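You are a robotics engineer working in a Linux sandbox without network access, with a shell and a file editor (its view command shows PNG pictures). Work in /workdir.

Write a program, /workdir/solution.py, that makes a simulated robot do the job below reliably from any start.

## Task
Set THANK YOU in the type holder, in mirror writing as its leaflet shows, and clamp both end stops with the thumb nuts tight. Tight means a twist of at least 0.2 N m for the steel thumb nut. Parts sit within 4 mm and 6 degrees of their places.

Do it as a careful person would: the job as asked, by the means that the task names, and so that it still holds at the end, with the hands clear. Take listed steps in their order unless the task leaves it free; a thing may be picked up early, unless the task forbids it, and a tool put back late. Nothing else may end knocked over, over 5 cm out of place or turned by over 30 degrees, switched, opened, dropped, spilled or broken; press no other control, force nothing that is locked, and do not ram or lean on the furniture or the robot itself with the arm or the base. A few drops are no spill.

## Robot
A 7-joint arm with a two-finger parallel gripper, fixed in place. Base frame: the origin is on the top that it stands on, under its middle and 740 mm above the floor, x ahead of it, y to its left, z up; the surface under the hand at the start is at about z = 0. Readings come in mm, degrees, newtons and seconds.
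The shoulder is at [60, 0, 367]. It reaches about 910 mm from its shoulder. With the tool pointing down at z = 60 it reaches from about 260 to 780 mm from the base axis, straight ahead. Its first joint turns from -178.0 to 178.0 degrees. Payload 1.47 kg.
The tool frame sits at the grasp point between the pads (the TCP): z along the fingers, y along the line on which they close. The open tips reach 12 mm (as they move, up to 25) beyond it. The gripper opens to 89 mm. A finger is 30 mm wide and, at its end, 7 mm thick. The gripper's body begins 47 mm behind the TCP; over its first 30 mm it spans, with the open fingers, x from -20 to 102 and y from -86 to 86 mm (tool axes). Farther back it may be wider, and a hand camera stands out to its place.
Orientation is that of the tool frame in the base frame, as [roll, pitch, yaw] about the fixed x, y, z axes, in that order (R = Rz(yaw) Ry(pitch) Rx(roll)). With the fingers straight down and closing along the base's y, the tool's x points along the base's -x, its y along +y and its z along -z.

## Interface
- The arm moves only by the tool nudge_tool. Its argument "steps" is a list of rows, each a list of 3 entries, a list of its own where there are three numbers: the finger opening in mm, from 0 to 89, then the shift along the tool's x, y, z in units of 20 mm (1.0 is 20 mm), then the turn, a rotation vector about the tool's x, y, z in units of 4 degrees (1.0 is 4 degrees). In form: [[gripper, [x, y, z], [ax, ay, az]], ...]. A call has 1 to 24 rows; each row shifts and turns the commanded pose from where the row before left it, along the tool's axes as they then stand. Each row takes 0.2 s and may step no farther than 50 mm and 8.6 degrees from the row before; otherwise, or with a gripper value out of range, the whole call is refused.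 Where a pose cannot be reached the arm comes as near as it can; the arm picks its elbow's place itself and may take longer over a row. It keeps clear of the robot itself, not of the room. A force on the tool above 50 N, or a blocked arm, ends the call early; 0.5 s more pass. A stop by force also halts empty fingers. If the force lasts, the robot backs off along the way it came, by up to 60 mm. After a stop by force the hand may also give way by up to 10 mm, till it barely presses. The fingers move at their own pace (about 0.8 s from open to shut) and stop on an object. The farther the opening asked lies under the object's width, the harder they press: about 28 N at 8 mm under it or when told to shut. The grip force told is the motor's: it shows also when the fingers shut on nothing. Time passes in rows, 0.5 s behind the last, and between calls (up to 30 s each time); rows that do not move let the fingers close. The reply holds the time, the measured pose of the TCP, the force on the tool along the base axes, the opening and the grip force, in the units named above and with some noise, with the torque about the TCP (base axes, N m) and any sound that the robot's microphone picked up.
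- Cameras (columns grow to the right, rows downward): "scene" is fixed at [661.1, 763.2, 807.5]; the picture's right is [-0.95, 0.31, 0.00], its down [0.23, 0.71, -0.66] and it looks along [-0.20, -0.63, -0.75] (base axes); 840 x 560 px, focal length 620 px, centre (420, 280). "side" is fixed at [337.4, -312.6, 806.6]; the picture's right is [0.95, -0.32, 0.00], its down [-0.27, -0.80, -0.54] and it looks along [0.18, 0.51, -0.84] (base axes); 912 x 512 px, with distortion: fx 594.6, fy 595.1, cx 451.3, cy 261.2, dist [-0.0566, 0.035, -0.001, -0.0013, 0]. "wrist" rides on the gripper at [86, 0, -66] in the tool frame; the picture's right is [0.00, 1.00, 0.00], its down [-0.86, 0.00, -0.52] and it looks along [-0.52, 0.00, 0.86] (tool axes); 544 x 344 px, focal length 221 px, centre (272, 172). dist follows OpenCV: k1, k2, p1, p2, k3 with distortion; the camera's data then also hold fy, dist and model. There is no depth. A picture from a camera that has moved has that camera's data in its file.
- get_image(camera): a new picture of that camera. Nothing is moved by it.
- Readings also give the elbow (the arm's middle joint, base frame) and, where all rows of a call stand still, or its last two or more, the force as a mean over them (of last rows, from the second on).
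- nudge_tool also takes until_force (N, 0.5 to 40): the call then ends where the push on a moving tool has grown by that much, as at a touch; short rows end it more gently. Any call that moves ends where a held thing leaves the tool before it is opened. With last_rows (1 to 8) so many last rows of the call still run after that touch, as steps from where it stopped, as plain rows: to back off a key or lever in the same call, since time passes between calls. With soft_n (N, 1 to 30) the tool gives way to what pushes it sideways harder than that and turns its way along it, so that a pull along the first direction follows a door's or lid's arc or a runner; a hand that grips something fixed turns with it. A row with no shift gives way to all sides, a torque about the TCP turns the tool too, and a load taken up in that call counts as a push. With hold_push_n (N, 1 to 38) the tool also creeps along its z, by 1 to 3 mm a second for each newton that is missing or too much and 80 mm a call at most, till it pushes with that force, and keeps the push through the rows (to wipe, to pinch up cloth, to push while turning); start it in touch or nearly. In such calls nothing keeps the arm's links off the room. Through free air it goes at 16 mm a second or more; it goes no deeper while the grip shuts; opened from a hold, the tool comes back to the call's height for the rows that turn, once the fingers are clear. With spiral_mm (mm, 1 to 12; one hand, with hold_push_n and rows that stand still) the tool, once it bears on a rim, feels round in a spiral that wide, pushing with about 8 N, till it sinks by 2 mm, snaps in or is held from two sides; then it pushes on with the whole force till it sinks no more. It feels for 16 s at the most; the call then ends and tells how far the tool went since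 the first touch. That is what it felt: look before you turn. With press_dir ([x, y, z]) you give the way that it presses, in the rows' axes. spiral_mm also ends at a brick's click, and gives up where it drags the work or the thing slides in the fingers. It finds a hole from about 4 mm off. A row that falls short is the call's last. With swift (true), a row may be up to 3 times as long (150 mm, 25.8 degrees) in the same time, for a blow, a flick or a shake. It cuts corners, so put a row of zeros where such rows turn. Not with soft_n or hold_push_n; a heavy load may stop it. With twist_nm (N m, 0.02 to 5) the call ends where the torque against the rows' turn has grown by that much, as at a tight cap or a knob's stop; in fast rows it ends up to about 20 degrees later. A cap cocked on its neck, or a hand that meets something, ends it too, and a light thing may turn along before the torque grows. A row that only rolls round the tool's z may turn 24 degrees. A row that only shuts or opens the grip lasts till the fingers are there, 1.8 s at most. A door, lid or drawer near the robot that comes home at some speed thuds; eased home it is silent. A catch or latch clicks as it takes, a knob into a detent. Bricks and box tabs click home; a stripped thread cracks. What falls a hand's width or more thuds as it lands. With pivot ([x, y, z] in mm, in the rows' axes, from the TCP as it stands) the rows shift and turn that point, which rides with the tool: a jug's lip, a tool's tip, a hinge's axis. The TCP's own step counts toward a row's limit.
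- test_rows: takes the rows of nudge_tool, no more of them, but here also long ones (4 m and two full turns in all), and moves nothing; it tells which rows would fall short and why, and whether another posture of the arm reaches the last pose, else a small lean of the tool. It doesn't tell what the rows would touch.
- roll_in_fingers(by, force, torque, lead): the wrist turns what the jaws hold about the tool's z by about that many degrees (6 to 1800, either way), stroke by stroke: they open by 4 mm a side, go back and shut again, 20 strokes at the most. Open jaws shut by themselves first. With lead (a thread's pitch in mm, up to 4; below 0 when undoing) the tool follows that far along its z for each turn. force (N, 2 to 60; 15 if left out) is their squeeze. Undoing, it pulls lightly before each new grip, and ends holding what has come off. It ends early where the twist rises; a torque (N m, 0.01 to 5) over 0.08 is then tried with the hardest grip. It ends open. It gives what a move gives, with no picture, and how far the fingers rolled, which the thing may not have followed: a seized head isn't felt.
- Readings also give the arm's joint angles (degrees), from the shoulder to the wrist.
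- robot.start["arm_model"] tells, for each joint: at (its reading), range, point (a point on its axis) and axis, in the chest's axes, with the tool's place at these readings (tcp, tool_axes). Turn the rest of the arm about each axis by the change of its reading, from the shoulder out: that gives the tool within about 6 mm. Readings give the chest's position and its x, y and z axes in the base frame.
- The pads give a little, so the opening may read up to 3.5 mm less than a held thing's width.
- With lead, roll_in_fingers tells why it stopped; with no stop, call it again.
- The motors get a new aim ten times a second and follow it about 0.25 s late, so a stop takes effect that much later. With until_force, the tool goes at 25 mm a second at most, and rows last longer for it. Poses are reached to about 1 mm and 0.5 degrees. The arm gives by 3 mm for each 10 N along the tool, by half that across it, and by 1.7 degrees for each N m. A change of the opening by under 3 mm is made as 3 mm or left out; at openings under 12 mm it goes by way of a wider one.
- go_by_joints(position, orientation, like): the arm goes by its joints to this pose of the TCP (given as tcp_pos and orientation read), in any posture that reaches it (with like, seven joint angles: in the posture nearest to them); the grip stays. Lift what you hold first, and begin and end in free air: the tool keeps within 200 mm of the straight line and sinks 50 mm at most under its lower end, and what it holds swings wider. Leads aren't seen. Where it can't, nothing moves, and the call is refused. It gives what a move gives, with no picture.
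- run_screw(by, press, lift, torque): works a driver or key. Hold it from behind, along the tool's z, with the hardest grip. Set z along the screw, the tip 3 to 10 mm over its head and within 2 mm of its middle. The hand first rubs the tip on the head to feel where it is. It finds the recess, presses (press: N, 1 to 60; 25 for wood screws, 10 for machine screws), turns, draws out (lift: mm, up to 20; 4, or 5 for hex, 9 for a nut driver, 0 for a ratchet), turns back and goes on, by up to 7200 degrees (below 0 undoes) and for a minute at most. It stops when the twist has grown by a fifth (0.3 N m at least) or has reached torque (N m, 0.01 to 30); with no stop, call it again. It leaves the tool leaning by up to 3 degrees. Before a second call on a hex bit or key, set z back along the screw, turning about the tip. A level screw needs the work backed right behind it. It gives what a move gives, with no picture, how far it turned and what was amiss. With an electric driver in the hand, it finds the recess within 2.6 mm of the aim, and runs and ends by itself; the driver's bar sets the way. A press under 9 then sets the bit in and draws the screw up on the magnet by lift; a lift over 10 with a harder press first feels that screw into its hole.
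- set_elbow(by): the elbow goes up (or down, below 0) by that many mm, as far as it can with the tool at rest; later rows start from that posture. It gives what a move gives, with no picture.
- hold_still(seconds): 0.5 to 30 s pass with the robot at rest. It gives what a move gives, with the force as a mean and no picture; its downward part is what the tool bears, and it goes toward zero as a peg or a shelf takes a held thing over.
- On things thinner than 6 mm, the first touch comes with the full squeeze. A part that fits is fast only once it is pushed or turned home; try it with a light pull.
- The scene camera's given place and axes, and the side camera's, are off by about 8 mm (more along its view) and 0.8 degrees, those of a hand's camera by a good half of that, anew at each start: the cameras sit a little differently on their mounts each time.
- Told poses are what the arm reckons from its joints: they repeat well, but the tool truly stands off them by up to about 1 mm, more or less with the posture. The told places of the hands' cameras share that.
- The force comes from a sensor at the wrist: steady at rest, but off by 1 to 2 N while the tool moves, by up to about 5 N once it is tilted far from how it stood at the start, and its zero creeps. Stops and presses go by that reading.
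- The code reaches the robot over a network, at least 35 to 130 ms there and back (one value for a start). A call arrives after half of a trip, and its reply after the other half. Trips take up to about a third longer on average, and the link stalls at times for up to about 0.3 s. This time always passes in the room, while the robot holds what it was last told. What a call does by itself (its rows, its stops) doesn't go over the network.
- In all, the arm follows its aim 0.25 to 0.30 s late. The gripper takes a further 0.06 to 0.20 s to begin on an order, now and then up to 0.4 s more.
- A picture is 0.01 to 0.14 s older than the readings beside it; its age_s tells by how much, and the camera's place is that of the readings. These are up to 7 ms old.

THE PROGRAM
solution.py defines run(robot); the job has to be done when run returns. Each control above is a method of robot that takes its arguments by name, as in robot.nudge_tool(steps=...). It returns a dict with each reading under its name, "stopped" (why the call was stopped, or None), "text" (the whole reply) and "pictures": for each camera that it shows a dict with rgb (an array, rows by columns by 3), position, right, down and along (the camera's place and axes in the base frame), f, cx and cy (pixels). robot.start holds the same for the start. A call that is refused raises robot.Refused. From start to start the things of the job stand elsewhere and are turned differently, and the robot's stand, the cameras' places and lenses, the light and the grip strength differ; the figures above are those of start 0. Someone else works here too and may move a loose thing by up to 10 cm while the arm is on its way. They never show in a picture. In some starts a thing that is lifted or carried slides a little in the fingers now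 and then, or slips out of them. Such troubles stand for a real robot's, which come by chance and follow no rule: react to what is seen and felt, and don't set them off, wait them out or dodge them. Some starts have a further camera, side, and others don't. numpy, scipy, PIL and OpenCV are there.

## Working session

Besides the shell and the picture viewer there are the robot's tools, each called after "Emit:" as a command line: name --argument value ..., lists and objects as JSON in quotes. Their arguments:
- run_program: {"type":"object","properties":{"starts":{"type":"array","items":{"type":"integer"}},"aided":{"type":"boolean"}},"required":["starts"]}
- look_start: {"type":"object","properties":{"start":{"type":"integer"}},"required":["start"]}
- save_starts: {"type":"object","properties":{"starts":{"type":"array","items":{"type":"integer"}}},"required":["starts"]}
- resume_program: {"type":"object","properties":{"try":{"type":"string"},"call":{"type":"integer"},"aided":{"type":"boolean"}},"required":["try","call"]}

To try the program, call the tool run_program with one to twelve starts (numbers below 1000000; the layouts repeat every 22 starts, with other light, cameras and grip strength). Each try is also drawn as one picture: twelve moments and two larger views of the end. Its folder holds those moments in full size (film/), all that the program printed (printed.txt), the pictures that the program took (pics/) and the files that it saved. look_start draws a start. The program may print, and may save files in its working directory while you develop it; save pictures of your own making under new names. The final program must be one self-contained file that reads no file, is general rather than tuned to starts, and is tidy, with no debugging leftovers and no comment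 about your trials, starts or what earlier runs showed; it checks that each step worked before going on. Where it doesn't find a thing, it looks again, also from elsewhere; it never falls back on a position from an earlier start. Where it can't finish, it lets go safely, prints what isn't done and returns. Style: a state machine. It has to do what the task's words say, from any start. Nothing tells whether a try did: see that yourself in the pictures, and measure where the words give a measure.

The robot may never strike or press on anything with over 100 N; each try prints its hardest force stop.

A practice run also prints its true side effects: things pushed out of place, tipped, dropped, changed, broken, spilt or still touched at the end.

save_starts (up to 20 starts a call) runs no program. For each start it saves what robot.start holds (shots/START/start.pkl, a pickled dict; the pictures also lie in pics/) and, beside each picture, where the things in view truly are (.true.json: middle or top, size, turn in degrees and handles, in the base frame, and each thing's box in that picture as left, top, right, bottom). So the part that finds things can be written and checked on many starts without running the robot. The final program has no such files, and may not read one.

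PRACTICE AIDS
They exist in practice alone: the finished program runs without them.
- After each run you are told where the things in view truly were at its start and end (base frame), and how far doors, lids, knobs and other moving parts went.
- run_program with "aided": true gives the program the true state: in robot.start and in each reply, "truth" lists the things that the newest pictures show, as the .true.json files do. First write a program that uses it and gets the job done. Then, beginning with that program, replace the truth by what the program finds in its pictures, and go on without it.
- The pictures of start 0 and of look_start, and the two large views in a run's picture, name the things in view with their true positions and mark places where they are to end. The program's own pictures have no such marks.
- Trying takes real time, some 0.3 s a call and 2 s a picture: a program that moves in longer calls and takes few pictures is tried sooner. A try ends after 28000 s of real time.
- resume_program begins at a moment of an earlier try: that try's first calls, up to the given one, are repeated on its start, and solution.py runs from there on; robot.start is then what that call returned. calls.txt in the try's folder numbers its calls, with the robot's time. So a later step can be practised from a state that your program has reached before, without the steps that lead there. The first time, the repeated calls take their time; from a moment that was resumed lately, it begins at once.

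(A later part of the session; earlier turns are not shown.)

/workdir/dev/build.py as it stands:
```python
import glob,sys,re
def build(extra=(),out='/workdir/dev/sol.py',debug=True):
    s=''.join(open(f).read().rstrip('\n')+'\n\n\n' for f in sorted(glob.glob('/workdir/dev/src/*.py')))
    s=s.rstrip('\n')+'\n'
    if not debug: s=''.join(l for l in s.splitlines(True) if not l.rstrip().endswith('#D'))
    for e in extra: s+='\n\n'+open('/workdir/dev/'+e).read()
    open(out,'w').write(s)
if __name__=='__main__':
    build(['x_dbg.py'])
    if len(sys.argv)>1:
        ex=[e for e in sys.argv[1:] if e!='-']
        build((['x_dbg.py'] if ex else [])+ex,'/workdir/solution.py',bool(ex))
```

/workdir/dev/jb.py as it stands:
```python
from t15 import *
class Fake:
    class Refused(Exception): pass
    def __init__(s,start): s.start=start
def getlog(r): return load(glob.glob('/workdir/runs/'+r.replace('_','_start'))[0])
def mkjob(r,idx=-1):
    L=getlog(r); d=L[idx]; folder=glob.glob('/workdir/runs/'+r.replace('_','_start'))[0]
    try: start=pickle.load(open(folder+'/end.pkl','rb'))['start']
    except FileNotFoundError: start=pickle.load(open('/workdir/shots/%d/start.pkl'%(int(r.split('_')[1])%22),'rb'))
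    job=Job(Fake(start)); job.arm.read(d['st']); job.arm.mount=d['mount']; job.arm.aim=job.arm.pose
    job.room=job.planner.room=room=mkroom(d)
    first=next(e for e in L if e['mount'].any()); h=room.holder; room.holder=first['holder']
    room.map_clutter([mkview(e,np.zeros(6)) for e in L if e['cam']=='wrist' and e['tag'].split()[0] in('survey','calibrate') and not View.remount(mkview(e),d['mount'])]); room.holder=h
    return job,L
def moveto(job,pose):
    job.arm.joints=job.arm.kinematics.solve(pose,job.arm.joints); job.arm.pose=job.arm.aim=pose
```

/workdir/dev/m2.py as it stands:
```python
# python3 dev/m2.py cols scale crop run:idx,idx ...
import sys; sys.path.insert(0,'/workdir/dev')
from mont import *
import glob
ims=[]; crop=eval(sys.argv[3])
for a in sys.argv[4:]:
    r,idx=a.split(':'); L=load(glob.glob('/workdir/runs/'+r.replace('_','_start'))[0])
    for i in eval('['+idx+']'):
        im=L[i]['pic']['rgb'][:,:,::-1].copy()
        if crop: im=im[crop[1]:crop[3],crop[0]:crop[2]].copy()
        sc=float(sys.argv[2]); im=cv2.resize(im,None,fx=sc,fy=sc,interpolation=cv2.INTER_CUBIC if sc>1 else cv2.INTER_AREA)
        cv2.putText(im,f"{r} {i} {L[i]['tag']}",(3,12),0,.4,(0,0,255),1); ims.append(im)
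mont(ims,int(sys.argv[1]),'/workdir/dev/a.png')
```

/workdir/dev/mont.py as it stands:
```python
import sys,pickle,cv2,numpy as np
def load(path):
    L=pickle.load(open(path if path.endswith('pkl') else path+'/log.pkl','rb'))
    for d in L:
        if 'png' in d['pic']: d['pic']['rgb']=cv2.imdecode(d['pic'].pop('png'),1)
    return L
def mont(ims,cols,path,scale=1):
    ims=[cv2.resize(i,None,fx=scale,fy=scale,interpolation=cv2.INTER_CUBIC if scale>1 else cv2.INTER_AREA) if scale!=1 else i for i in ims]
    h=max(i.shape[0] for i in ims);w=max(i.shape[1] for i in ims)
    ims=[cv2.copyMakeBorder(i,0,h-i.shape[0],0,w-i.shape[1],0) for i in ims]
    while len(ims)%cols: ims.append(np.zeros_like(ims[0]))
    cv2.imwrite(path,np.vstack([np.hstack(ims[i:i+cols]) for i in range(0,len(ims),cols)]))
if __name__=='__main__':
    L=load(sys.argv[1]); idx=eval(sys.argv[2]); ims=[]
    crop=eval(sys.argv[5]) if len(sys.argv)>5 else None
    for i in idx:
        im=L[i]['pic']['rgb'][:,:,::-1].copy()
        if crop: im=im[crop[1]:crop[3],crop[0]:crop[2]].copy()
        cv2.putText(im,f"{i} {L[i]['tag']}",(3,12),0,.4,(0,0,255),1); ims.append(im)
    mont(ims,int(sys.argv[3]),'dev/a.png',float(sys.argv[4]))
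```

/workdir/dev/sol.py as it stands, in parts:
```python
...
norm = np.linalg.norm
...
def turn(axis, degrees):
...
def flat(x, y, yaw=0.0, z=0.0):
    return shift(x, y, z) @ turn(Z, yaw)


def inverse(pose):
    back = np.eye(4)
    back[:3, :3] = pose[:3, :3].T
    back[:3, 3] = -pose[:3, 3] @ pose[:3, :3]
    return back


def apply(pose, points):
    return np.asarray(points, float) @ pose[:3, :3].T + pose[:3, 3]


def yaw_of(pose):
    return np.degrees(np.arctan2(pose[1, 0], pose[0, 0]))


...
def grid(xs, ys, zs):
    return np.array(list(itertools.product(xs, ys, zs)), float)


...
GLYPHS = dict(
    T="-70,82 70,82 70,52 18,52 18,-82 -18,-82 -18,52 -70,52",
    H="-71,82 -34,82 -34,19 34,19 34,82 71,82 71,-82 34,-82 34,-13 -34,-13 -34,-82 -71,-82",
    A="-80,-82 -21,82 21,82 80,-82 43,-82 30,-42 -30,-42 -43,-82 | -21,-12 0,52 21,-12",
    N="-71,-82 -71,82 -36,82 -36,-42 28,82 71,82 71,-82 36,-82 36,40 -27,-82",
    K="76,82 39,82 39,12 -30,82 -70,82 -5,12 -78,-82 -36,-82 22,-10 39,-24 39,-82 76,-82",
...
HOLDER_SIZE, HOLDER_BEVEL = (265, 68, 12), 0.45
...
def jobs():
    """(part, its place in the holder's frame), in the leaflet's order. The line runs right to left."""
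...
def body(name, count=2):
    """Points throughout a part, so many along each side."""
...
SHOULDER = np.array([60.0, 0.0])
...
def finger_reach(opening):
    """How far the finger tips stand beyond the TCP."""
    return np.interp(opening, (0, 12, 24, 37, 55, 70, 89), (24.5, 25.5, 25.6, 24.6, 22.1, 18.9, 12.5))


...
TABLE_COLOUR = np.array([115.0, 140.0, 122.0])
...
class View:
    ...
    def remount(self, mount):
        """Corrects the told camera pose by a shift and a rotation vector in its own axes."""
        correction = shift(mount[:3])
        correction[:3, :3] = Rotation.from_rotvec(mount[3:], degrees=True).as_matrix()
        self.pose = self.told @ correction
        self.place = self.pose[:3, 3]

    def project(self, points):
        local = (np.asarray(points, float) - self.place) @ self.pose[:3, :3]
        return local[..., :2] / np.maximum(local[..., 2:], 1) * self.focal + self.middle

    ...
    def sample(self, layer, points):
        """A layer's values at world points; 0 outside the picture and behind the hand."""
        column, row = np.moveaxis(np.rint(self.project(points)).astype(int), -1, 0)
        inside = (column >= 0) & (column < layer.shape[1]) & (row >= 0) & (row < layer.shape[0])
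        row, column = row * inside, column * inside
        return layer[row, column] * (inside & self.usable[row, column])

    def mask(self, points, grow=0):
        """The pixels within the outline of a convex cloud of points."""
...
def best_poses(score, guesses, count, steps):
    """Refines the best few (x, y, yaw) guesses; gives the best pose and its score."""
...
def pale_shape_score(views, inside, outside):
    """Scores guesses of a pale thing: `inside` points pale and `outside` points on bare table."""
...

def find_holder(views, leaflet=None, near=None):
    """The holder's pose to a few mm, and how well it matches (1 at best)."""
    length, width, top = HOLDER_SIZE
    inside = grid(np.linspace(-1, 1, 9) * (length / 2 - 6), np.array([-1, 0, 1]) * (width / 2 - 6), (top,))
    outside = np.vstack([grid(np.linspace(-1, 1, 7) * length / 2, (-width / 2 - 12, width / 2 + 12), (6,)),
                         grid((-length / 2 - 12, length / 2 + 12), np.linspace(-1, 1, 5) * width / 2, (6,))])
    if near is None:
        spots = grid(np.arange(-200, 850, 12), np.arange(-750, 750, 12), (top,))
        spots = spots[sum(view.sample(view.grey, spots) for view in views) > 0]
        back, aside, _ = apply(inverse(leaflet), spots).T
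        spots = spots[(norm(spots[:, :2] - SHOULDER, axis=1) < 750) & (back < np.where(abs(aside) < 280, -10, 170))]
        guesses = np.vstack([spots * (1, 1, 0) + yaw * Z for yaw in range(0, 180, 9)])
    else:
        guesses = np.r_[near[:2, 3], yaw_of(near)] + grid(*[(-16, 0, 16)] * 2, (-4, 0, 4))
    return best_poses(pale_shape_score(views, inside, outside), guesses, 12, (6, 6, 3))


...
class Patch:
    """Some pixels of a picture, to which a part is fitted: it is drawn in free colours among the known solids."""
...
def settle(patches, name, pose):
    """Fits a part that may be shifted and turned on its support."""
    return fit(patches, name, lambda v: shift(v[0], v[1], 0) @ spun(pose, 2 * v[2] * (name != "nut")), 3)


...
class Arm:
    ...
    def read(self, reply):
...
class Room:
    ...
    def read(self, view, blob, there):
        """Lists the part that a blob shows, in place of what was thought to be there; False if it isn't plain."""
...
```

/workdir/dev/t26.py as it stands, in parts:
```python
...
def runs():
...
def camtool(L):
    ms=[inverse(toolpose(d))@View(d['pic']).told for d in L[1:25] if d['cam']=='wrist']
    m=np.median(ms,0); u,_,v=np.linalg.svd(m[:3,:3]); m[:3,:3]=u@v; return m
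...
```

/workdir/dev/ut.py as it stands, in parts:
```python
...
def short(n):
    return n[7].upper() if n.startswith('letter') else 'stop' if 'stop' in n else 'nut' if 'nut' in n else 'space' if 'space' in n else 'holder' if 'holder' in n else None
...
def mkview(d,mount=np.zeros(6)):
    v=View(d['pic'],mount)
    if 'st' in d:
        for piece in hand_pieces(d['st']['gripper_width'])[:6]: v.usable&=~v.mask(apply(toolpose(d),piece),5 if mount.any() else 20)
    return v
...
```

```bash
cd /workdir/dev; cat ed.py; cp -r src src_bak_033; python3 - <<'E'
from ed import *
import re
p='src/45_holder.py'; s=open(p).read()
a=s.index('def find_holder'); 
new='''def find_holder(views, leaflet=None, near=None, reach=16):
    """The holder's pose to a few mm, and how well it matches (1 at best)."""
    length, width, top = HOLDER_SIZE
    inside = grid(np.linspace(-1, 1, 13) * (length / 2 - 6), (6 - width / 2, width / 2 - 6), (top,))
    outside = np.vstack([grid(np.linspace(-1, 1, 7) * length / 2, (-width / 2 - 12, width / 2 + 12), (6,)),
                         grid((-length / 2 - 12, length / 2 + 12), np.linspace(-1, 1, 5) * width / 2, (6,))])
    if near is None:
        spots = grid(np.arange(-200, 850, 12), np.arange(-750, 750, 12), (top,))
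        spots = spots[sum(view.sample(view.grey, spots) for view in views) > 0]
        back, aside, _ = apply(inverse(leaflet), spots).T
        spots = spots[(norm(spots[:, :2] - SHOULDER, axis=1) < 750) & (back < np.where(abs(aside) < 280, -10, 170))]
        guesses = np.vstack([spots * (1, 1, 0) + yaw * Z for yaw in range(0, 180, 9)])
    else:
        steps = np.arange(-reach, reach + 1, 8)
        guesses = np.r_[near[:2, 3], yaw_of(near)] + grid(steps, steps, steps[::2] / 3)
    return best_poses(pale_shape_score(views, inside, outside), guesses, 12, (6, 6, 3))


def find_rim(view, pose, points, tangents, reach, layer, inner, plain):
    """Those points of a thing near which `layer` falls off `inner` pixels among `plain` ones; its pixels and normals."""
    pixels = view.project(apply(pose, points))
    tangents = view.project(apply(pose, points + tangents)) - pixels
    tangents /= norm(tangents, axis=1, keepdims=True) + 1e-9
    normals = tangents[:, ::-1] * (-1, 1)
    blur = 0.8 + reach / 6
    offsets = np.arange(-reach - 2 * blur, reach + 2 * blur, 0.5)
    taps = (pixels[:, None, None] + normals[:, None, None] * offsets[:, None, None]
            + tangents[:, None, None] * np.arange(-2, 3)[:, None]).astype(np.float32)

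    def profile(image):
        maps = taps.reshape(len(points), -1, 2)
        return cv2.remap(image.astype(np.float32), maps, None, cv2.INTER_LINEAR).reshape(taps.shape[:3]).mean(2)

    fall = -gaussian_filter1d(profile(layer), 2 * blur, axis=1, order=1, mode="nearest") * 5 * blur
    peak = np.where(abs(offsets) <= reach, fall, -np.inf).argmax(1)
    before, at, after = (fall[np.arange(len(points)), peak + i] for i in (-1, 0, 1))
    found = offsets[peak] + 0.25 * (before - after) / np.minimum(before - 2 * at + after, -1e-6)
    good = (at > 5) & (at >= before) & (at >= after) & (profile(plain).min(1) > 0.99) & (profile(inner)[:, 0] > 0.5)
    return points[good], (pixels + normals * found[:, None])[good], normals[good]


def holder_rim(view, holder, reach):
    """The rim of the holder's base."""
    length, width, top = HOLDER_SIZE
    beside_rails = np.r_[np.linspace(-31, -21, 6), np.linspace(21, 31, 6)]
    lengthwise = np.linspace(-1, 1, 53) * (length / 2 - 4)
    points, tangents = [], []
    for yaw, out, along in zip((0, 90, 180, 270), (length, width) * 2, (beside_rails, lengthwise) * 2):
        points.append(apply(turn(Z, yaw), grid((out / 2 - HOLDER_BEVEL,), along, (top,))))
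        tangents.append(np.tile(apply(turn(Z, yaw), Y), (len(along), 1)))
    paleness = view.rgb[..., 0] - view.rgb[..., 1] * TABLE_COLOUR[0] / TABLE_COLOUR[1]
    return find_rim(view, holder, np.vstack(points), np.vstack(tangents), reach,
                    paleness, view.grey, view.usable & ~view.brass)


def finger_rim(view, reach):
    """The fingers' tips, backs and shoulders, on the side that faces the camera."""
    tip, pad = finger_reach(view.opening), view.opening / 2
    points = [(FX, side * (pad + out), tip - back) for side in (-1, 1)
              for out, back in ((4.6, 0), (FY, 5), (FY, 13), (10.8, FS))]
    tangents = [tangent for side in (-1, 1) for tangent in (-Y, side * Z, side * Z, -Y)]
    return find_rim(view, view.hand, np.array(points), np.array(tangents), reach,
                    -view.rgb[..., 1], view.black, ~view.brass)


FX, FY, FS, FW = 13.8, 7.8, 17.5, 2


def rim_errors(view, pose, rim):
    points, pixels, normals = rim
    return ((view.project(apply(pose, points)) - pixels) * normals).sum(1)


def fit_holder(view, holder, reaches=(8, 3)):
    """Refines the holder's pose along what the picture shows of it; None if it isn't there."""
    def errors(values):
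        return np.r_[rim_errors(view, holder @ flat(*values[:3]), rim) + values[3], values * (0.1, 0.1, 0.1, 2)]

    values = np.zeros(4)
    for reach in reaches:
        rim = holder_rim(view, holder @ flat(*values[:3]), reach)
        if min((rim[0][:, 1] > 0).sum(), (rim[0][:, 1] < 0).sum()) < 6:
            return None
        values = least_squares(errors, values, loss="soft_l1", f_scale=0.4).x
    return holder @ flat(*values[:3]) if np.median(abs(errors(values))) < 0.8 and abs(values[3]) < 2 else None


def calibrate(views, overviews, holder):
    """The wrist camera's true mount and the holder's pose from near and far views; also the error in pixels."""
    rims, fingers = {view: holder_rim(view, find_holder([view], near=holder)[0], 16) for view in views}, {}

    def errors(values):
        for view in views + overviews:
            view.remount(values[:6])
        pose = holder @ flat(*values[6:9])
        return np.concatenate([rim_errors(view, pose, rim) + values[9] for view, rim in rims.items()]
                              + [FW * rim_errors(view, view.hand, rim) for view, rim in fingers.items()]
                              + [values * (0.02, 0.02, 0.02, 0.3, 0.3, 0.3, 0, 0, 0, 1)])

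    values = np.zeros(10)
    for reach, more in ((8, []), (5, []), (5, overviews), (3, overviews), (3, overviews), (3, overviews)):
        values = least_squares(errors, values, loss="soft_l1", f_scale=0.4).x
        errors(values)
        rims = {view: holder_rim(view, holder @ flat(*values[6:9]), reach) for view in views + more}
        fingers = {view: finger_rim(view, reach) for view in more and views + more}
    values = least_squares(errors, values, loss="soft_l1", f_scale=0.4).x
    fewest = min(len(rims[view][0]) for view in views)
    error = np.percentile(abs(errors(values)), 75) if fewest > 25 else np.inf
    return values[:6], holder @ flat(*values[6:9]), error
'''
open(p,'w').write(s[:a]+new)
E
python3 build.py x_tap.py
cat > t27.py <<'E'
from t26 import *
import sol
def mk(d,ct,mount=np.zeros(6)):
    v=mkview(d,mount); v.hand=v.told@inverse(ct); v.opening=d['st']['gripper_width']; return v
def prep(r):
    L=getlog(r); ct=camtool(L); i0=next(i for i,e in enumerate(L) if e['mount'].any())
    return L,ct,i0
def docal(L,ct,i0):
    ov=[mk(d,ct) for d in L[:i0] if d['cam']=='wrist' and d['tag'].startswith('survey')][-5:]
    vs=[mk(d,ct) for d in L[:i0] if d['tag'].startswith('calibrate')][-4:]
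    h=L[i0-1]['holder']
    m,h,e=calibrate(vs,ov,h)
    R=[]
    for v in vs+ov:
        rim=finger_rim(v,3); er=rim_errors(v,v.hand,rim)
        for p,x in zip(rim[0],er): R.append((round(finger_reach(v.opening)-p[2]),x))
    R=np.array(R); return m,h,e,[np.median(R[R[:,0]==k,1]) for k in sorted(set(R[:,0]))],len(R)
def inhand(L,ct,m,tag='take',n=8):
    E=[]
    for d in L:
        st,*nm=d['tag'].split()
        if st==tag and d['truth'] and nm[0] in GLYPHS and len(E)<n:
            v=mk(d,ct,m); ts=[t for t in d['truth'] if short(t['name'])==nm[0]]
            if not ts or ts[0]['tilt']>3: continue
            p=flat(*ts[0]['centre'][:2],ts[0]['yaw'],11.5)
            s,q=settle([Patch(v,v.mask(apply(p,body(nm[0])),7))],nm[0],p)
            if s<.5: E.append((p-q)[:3,3]@v.hand[:3,:3])
    return np.mean(E,0)[:2] if E else np.full(2,np.nan)
if __name__=='__main__':
    rs=[r for r,_ in runs()][int(sys.argv[1])::2]; out=[]
    for r in rs:
        L,ct,i0=prep(r); m,h,e,res,n=docal(L,ct,i0); m0=L[i0]['mount']
        o=np.r_[inhand(L,ct,m0),inhand(L,ct,m),inhand(L,ct,m0,'approach'),inhand(L,ct,m,'approach')]; out.append(np.r_[o,res])
        print(r,m,'e %.2f'%e,np.array(res),n,o,flush=True)
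    print(np.nanmean(out,0),np.nanstd(out,0))
E
(python3 t27.py 0 > o0.txt 2>&1 & python3 t27.py 1 > o1.txt 2>&1; wait); cat o0.txt o1.txt
```

```text
def sub(f,a,b):
    import glob
    f=glob.glob(f'/workdir/dev/src/{f}*')[0] if isinstance(f,int) else f
    s=open(f).read(); assert s.count(a)==1,(f,a,s.count(a)); open(f,'w').write(s.replace(a,b))
def between(f,a,b,new):
    import glob
    f=glob.glob(f'/workdir/dev/src/{f}*')[0] if isinstance(f,int) else f
    s=open(f).read(); i=s.index(a); j=s.index(b,i) if b else len(s); open(f,'w').write(s[:i]+new+s[j:])
022_0 [-5.86 -1.5   4.57 -0.62 -0.23 -0.35] e 0.34 [0.21 0.05 0.09 0.03] 67 [ 0.71  0.08  0.14  0.04  0.14  0.27 -0.26  0.23]
023_33 [ 0.52  0.22  0.77 -0.55  0.48 -0.5 ] e 0.28 [-0.26  0.11  0.11  0.21] 67 [ 0.75  0.98 -0.04  0.9   1.07  0.96  0.55  0.93]
024_27 [-6.95 -6.09 -6.47 -0.15  0.65 -0.87] e 0.30 [0.4  0.36 0.23 0.01] 65 [ 1.26 -0.43  0.41 -0.01  0.89 -0.12  0.32  0.18]
025_0 [-5.68 -1.54  4.43 -0.62 -0.35 -0.19] e 0.31 [ 0.19 -0.04  0.01 -0.04] 68 [ 0.61  0.11  0.28  0.34  0.22  0.17 -0.02  0.31]
025_7 [-1.38 -1.69  9.43 -0.23  0.37  0.21] e 0.22 [ 0.16  0.04 -0.03 -0.01] 63 [ 0.79  0.5  -0.31  0.25  0.77  0.13 -0.18 -0.13]
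027_45 [-2.6   2.15  4.12 -0.04  0.4   0.22] e 0.38 [0.04 0.07 0.02 0.96] 65 [ 0.99  0.33 -0.34  0.03  1.17  0.56 -0.04  0.31]
027_47 [ 2.65  0.3   3.3   0.45 -0.02 -0.02] e 0.36 [-0.06 -0.12 -0.11  0.53] 63 [ 1.23  1.36 -0.45  0.32  0.9   0.82 -0.99 -0.26]
027_49 [ 2.64  1.52 -0.12  0.13 -0.16  0.07] e 0.21 [-0.28 -0.03 -0.04  0.86] 65 [ 0.97 -0.23  0.08 -0.14  0.55 -0.23  0.01 -0.23]
027_51 [-1.13  2.72  8.87 -0.22 -0.04 -0.17] e 0.26 [-0.24 -0.04 -0.05  1.07] 61 [ 1.59  0.42 -0.07  0.02  1.2   0.44 -0.25  0.02]
027_53 [-1.6  -0.49 -1.67  0.36 -0.27 -0.27] e 0.32 [0.07 0.11 0.03 0.71] 67 [ 0.74  0.1   0.13  0.2   0.18  0.03 -0.33  0.11]
033_45 [-2.7   2.16  4.18 -0.04  0.41  0.21] e 0.38 [0.06 0.03 0.03 1.  ] 64 [ 1.1  -0.09  0.17  0.27  0.79 -0.12  0.03  0.14]
033_50 [-6.31  2.   -0.98  0.1   0.35  0.07] e 0.37 [-0.02  0.06  0.03  1.41] 62 [ 1.21 -0.18  0.11  0.01  0.48 -0.11 -0.28  0.  ]
033_55 [-1.72  2.57  1.26  0.47  0.01 -0.42] e 0.52 [ 0.45 -0.03  0.05  1.8 ] 69 [ 2.18  1.11  0.39 -0.24  1.34  0.88 -0.65  0.13]
033_57 [-0.23 -1.01 -1.63  0.04 -0.27 -0.35] e 0.25 [-0.02  0.01 -0.02  0.57] 68 [ 1.    0.06  0.28  0.22  0.77 -0.03  0.25  0.1 ]
[ 1.08  0.29  0.05  0.16  0.75  0.26 -0.13  0.13  0.05  0.04  0.03  0.65] [0.4  0.51 0.26 0.26 0.37 0.39 0.38 0.28 0.22 0.11 0.08 0.55]
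022_26 [  0.85  -3.09 -12.32   0.03   0.08  -0.4 ] e 0.33 [0.19 0.01 0.01 0.71] 72 [ 1.49  0.38  0.24 -0.01  1.08  0.39  0.11  0.05]
024_25 [ -0.2   -3.49 -13.69   0.1    0.3    0.03] e 0.28 [0.07 0.2  0.24 0.27] 67 [ 0.44 -0.31 -0.09  0.03  0.35 -0.51 -0.16 -0.27]
024_43 [-0.38 -1.02  9.61 -0.18  0.2  -0.78] e 0.20 [ 0.08 -0.09 -0.05  0.11] 61 [ 0.75  0.58  0.13  0.14  0.36  0.22  0.   -0.15]
025_15 [ 1.44 -0.25 24.05 -0.02  0.43  0.21] e 0.37 [ 0.63 -0.01 -0.05  0.05] 68 [ 1.93  0.35  0.3  -0.41  1.19 -0.05 -0.11 -0.64]
027_44 [-1.01 -1.3   7.47 -0.05  0.18 -0.15] e 0.20 [ 0.12 -0.13 -0.13  0.01] 64 [ 0.62 -0.28  0.61 -0.11  0.43  0.32  0.36  0.39]
027_46 [ 0.94 -2.83 -3.76 -0.36 -0.14 -0.19] e 0.36 [0.14 0.11 0.16 0.19] 65 [ 1.07  0.3  -0.3   0.04  0.98  0.13  0.06 -0.06]
027_48 [ 3.11 -2.33 -1.84 -0.42  0.15 -0.33] e 0.23 [ 0.03 -0.01 -0.02  0.29] 69 [ 1.08  0.37  0.23 -0.04  0.88  0.55  0.26  0.31]
027_50 [-6.32  2.17 -0.83  0.15  0.34  0.06] e 0.30 [-0.07  0.05  0.06  1.43] 62 [ 1.25  0.07  0.03  0.11  0.64  0.11 -0.21  0.09]
027_52 [-4.35 -1.58  7.67  0.25  0.2  -0.14] e 0.30 [ 0.29  0.03 -0.01  0.12] 62 [ 1.34 -0.33  1.03  0.08  0.82 -0.17  0.43  0.12]
027_54 [ 3.49 -0.74 -4.7   0.28  0.19  0.27] e 0.29 [ 0.05 -0.03 -0.1   0.79] 67 [ 0.77 -0.22 -0.02 -0.24  0.46 -0.05 -0.11 -0.09]
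033_47 [ 2.61  0.43  3.57  0.48 -0.02 -0.03] e 0.28 [-0.09 -0.   -0.03  0.47] 63 [ 0.5   0.99 -0.44  0.38  0.22  0.69 -0.39  0.22]
033_51 [-1.6   2.74  9.05 -0.22  0.14 -0.32] e 0.32 [-0.12  0.08  0.05  0.94] 60 [ 0.75  0.02  0.03  0.07  0.38  0.14 -0.16  0.17]
033_56 [ 0.68 -2.98  6.16 -0.36  0.21 -0.16] e 0.20 [ 0.37 -0.06 -0.14 -0.01] 70 [ 0.69 -0.12  0.24 -0.11  0.46 -0.11  0.15 -0.1 ]
033_58 [  1.65   6.3  -11.97  -0.03  -0.33   0.13] e 0.21 [-0.04 -0.    0.    1.85] 69 [ 0.86 -0.04  0.11 -0.05  0.74 -0.05  0.21 -0.07]
[ 0.97  0.12  0.15 -0.01  0.64  0.11  0.03 -0.    0.12  0.01  0.    0.52] [0.4  0.37 0.35 0.18 0.3  0.3  0.23 0.25 0.2  0.08 0.1  0.55]
```

```bash
cd /workdir; grep -h -B1 "^! felt" runs/02[47]*/dbg.txt runs/033*/dbg.txt | grep -v "^--" | grep -v "  stopped" | cut -c1-60 | paste -sd' ' | sed 's/  down/\ndown/g' | cut -c1-130 | head -70; grep -h -B2 "^! felt" runs/033*/dbg.txt | grep down | head -30
```

```text
! felt stop [-1.94 -0.44 -0.15] stopped in row 4: it sank an ! felt stop [-0.27 0.26 0.24] stopped in row 4: it sank and  ! felt n
down [-4.02 -0.26 5.09] [-0.30 -0.60 -0.90] ! felt O [-3.45 0.21 0.63] None ! felt stop [-1.42 -0.54 -0.32] stopped in row 4: it s
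down [-3.96 -0.34 5.37] [0.10 0.00 -0.50] ! felt N [-3.66 -0.37 -0.47] None 
down [-3.94 -0.02 5.50] [-0.10 -0.10 -0.70] ! felt K [-0.67 0.96 0.23] None 
down [-4.00 -0.20 4.82] [-0.20 -0.20 -0.80] ! felt space [-1.50 0.37 -0.31] None 
down [-4.09 -0.01 5.30] [0.00 -0.40 -0.90] ! felt Y [0.26 0.53 0.45] None ! felt K [-6.72 0.94 -0.10] stopped in row 4: it sank an
down [-4.03 -0.38 5.40] [0.10 0.20 -0.80] ! felt T [-4.79 0.88 -0.83] None ! felt stop [-0.71 0.04 -0.51] stopped in row 4: it san
down [-0.67 0.27 9.20] [0.60 -0.90 0.40] ! felt nut [-0.68 14.03 4.40] None ! felt stop [-0.28 0.03 -0.19] stopped in row 4: it sa
down [-0.25 0.27 9.10] [0.50 0.30 0.00] ! felt nut [-1.23 1.12 5.60] None 
down [-0.26 0.40 11.51] [-0.10 -0.30 -1.10] ! felt stop [-0.40 0.05 -0.96] None ! felt stop [-0.69 1.07 -0.27] stopped in row 4: i
down [-4.18 -0.44 4.83] [-0.30 0.40 -0.60] ! felt space [-5.11 0.16 -0.37] None ! felt stop [-0.83 -0.39 11.22] stopped in row 4: 
down [0.07 -0.13 15.12] [0.30 0.20 0.30] ! felt stop [-1.67 -0.46 14.50] None ! felt stop [-0.54 0.02 14.32] stopped in row 4: it 
down [-0.24 -0.03 14.32] [0.10 0.20 0.30] ! felt stop [-1.49 -0.95 13.65] None ! felt stop [-0.15 -0.15 13.66] stopped in row 4: i
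down [0.28 1.42 14.68] [-0.20 -0.10 0.40] ! felt stop [-1.33 1.17 13.97] None 
down [-1.41 1.43 13.97] [-0.10 2.80 0.10] ! felt stop [-0.86 0.98 13.40] None 
down [-3.90 -0.02 4.95] [-0.40 0.10 -0.40] ! felt T [-12.78 0.23 0.04] None ! felt stop [-1.10 0.34 -0.06] stopped in row 4: it sa
down [-4.05 0.45 4.82] [0.00 0.10 -1.40] ! felt space [-4.41 0.63 -0.28] None 
down [-3.93 0.40 5.00] [-0.70 0.50 -1.70] ! felt U [-4.71 1.32 -0.16] None ! felt stop [-1.33 -0.43 0.02] stopped in row 4: it san
  down [-0.18 0.29 12.62] [-0.60 0.00 0.50]
  down [-0.56 -0.29 9.60] [-0.10 -0.30 0.60]
  down [-4.18 -0.44 4.83] [-0.30 0.40 -0.60]
  down [-0.05 -0.26 24.64] [-0.30 -0.20 -0.30]
  down [0.32 0.41 24.90] [0.10 0.70 -1.10]
  down [-0.81 0.07 9.40] [-0.10 -0.20 -0.30]
  down [0.34 0.03 8.90] [-0.50 -0.40 -0.70]
  down [-3.97 -0.06 5.13] [0.00 0.00 -1.00]
  down [-0.20 -0.35 24.29] [0.00 -0.40 -1.90]
  down [0.07 -0.13 15.12] [0.30 0.20 0.30]
  down [-1.84 -0.80 14.33] [-0.40 2.10 0.20]
  down [-0.24 -0.03 14.32] [0.10 0.20 0.30]
  down [-1.54 -0.86 13.70] [-0.20 5.30 -1.50]
  down [0.91 -0.01 25.00] [0.10 -0.20 0.00]
  down [-0.19 1.94 14.93] [0.00 0.00 0.60]
  down [0.28 1.42 14.68] [-0.20 -0.10 0.40]
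  down [-1.41 1.43 13.97] [-0.10 2.80 0.10]
  down [-3.90 -0.02 4.95] [-0.40 0.10 -0.40]
  down [0.30 0.00 24.14] [-0.20 -0.30 0.20]
  down [-0.25 -0.15 24.50] [-0.70 -0.70 -0.20]
  down [-0.26 -0.15 24.72] [1.40 -0.10 -0.10]
  down [-4.36 0.10 4.98] [0.10 0.00 -1.40]
  down [-4.05 0.45 4.82] [0.00 0.10 -1.40]
  down [-3.93 0.40 5.00] [-0.70 0.50 -1.70]
  down [0.03 -0.26 12.02] [-0.30 0.60 -0.30]
  down [-0.67 -0.06 24.60] [-0.80 0.70 -2.00]
```

```bash
cd /workdir; grep -B6 "does not sit right" runs/033_start56/dbg.txt | grep -E "gripped|measured|pic"; grep -B6 "O has slid" runs/033_start57/dbg.txt | grep -E "gripped|slide|pic"; grep -h "  slide" runs/02[47]*/dbg.txt runs/033*/dbg.txt | awk '{print $2, ($3<0.5?"low":($3<0.75?"mid":"hi"))}' | sort | uniq -c
```

```text
  pic 73 call 262
  measured 0.34 <-0.0 -0.0 0.0|0.0> True 42.00 0
  pic 74 call 266
  gripped 0.80 0.81 [0.83 0.03 0.00]
  pic 75 call 270
  measured 0.37 <-0.4 -0.0 0.0|0.0> True 42.00 0
  pic 76 call 274
  gripped 0.80 0.80 [0.90 -0.65 0.00]
  pic 77 call 278
  measured 0.57 <0.1 0.5 0.0|0.0> True 42.00 0
  pic 78 call 282
  gripped 0.80 0.79 [-1.36 1.02 0.00]
  pic 79 call 286
  measured 0.34 <-0.5 -0.3 0.0|0.0> True 42.00 0
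  pic 80 call 290
  gripped 0.80 0.81 [1.33 0.22 -0.00]
  pic 61 call 212
  gripped -0.30 0.24 [-0.50 0.35 0.00]
  pic 62 call 215
  slide -3 0.86
  pic 67 call 232
  gripped -0.30 0.31 [-0.43 0.11 0.00]
  pic 68 call 235
  slide -4 0.87
  pic 73 call 252
  gripped -0.30 0.33 [-0.56 0.27 0.00]
  pic 74 call 255
  slide -5 0.90
      1 -1 mid
      2 -2 hi
      3 -3 hi
      2 -4 hi
      1 -5 hi
      1 -5 mid
    254 0 hi
     10 0 mid
```

```bash
cd /workdir; python3 dev/m2.py 4 3 "(205,140,340,260)" 033_56:74,76,78,82 033_57:61,62,67,68,73,74,79,80; grep -h -B4 "  gripped" runs/02[47]*/dbg.txt runs/033*/dbg.txt | grep -E "^take|gripped" | paste - - | awk '{print $2, $(NF-3)}' | sort -k1,1 -k2n | awk '{a[$1]=a[$1]" "$2} END{for(k in a) if (k=="nut"||k=="stop"||k=="space") print k, a[k]}'
```

```text
nut  0.19 0.21 0.21 0.23 0.23 0.25 0.27 0.32 0.34 0.36 0.37 0.37 0.41 0.43 0.45 0.47 0.48 0.49 0.50 0.50 0.51 0.51 0.53 0.55 0.55 0.58 0.60 0.60 0.60 0.60 0.63 0.79 0.80 0.81 0.81
space  0.21 0.21 0.23 0.25 0.25 0.25 0.26 0.26 0.26 0.26 0.28 0.31 0.31 0.32 0.32 0.33 0.33 0.35 0.35 0.36 0.37 0.37 0.41 0.44
stop  0.22 0.23 0.23 0.25 0.25 0.26 0.26 0.26 0.26 0.27 0.28 0.28 0.28 0.30 0.30 0.30 0.30 0.31 0.31 0.31 0.31 0.32 0.32 0.32 0.32 0.32 0.32 0.33 0.33 0.33 0.34 0.34 0.35 0.35 0.35 0.37 0.37 0.37 0.41 0.41 0.43 0.48 0.50
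```

View /workdir/dev/a.png

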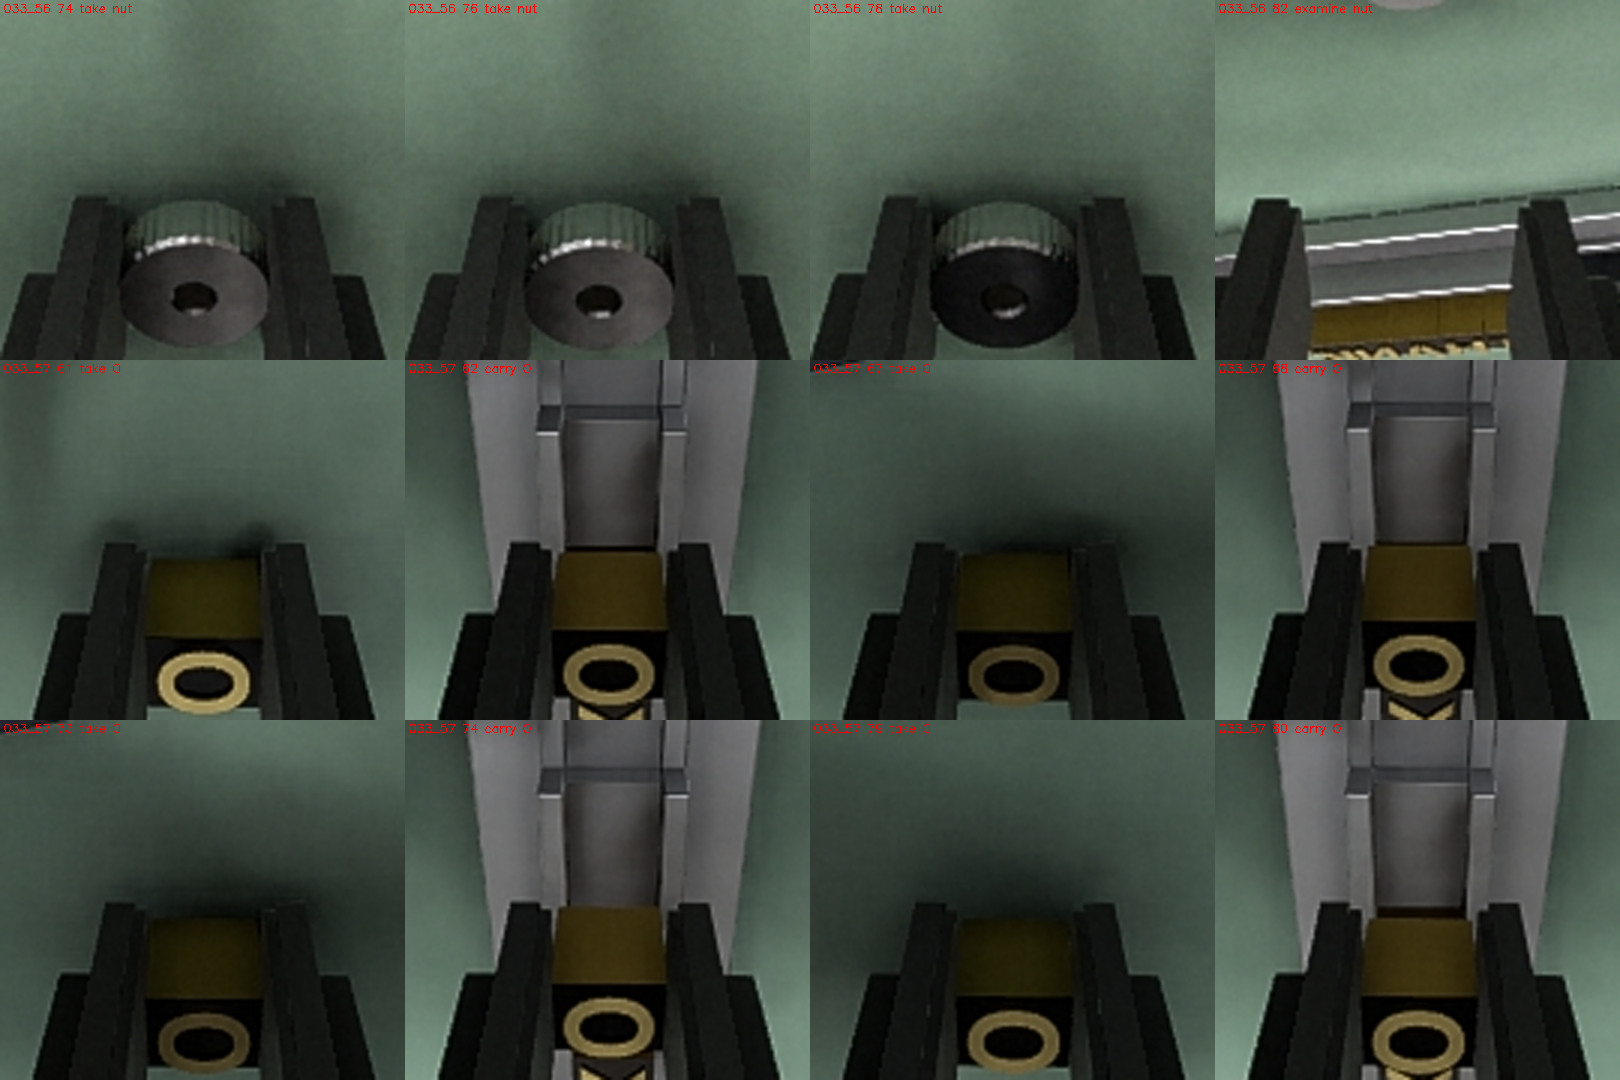

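```bash
cd /workdir/dev; cat > t28.py <<'E'
from t26 import *
P=[];N=[];NP=[];NN=[]
J=list(jobs())
for r,_ in runs():
    if r[:3] not in('027','033'): continue
    L=getlog(r)
    for i,d in enumerate(L):
        st=d['tag'].split()[0]
        if st not in('check','review') or not d['truth']: continue
        v=None
        for k in (9,10,11,12):
            name,place=J[k]; p=d['holder']@place
            there=any(short(t['name'])==name and norm(t['centre']-p[:3,3])<4 for t in d['truth'])
            if v is None: v=mkview(d,d['mount'])
            pts=apply(p,grid(np.linspace(-22,-6,9),np.linspace(-7,7,7),(7.5,))) if name=='stop' else apply(p,grid(np.linspace(-8,8,9),np.linspace(-8,8,9),(6.5,)))
            if v.sample(v.usable,pts).mean()<.9 or norm(v.place-p[:3,3])>260: continue
            g=v.sample(v.rgb[...,1],pts)
            if name=='stop': (P if there else N).append((np.median(g),v.sample(v.black,pts).mean(),v.sample((v.rgb[...,1]<85)&~v.brass,pts).mean(),st=='check'))
            elif d['built']>10: (NP if there else NN).append((np.median(g),v.sample(v.grey,pts).mean(),st=='check'))
for n,A in (('stop',P),('nostop',N),('nut',NP),('nonut',NN)):
    A=np.array(A); print(n,len(A)); print(np.percentile(A,[0,2,10,50,90,98,100],axis=0).T)
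E
python3 t28.py
```

```text
stop 87
[[18.02 20.3  23.17 30.82 45.64 55.08 59.52]
 [ 0.6   0.65  0.71  1.    1.    1.    1.  ]
 [ 0.63  0.65  0.74  1.    1.    1.    1.  ]
 [ 0.    0.    0.    1.    1.    1.    1.  ]]
nostop 237
[[ 46.13  61.85  90.01 121.22 198.93 224.86 252.84]
 [  0.     0.     0.     0.     0.14   0.44   0.68]
 [  0.     0.     0.     0.06   0.33   0.8    1.  ]
 [  0.     0.     0.     1.     1.     1.     1.  ]]
nut 58
[[ 93.96  95.96 109.35 121.37 183.19 225.25 250.46]
 [  0.86   0.88   0.9    0.95   0.98   1.     1.  ]
 [  0.     0.     0.     0.     1.     1.     1.  ]]
nonut 1
[[60.72 60.72 60.72 60.72 60.72 60.72 60.72]
 [ 0.27  0.27  0.27  0.27  0.27  0.27  0.27]
 [ 0.    0.    0.    0.    0.    0.    0.  ]]
```

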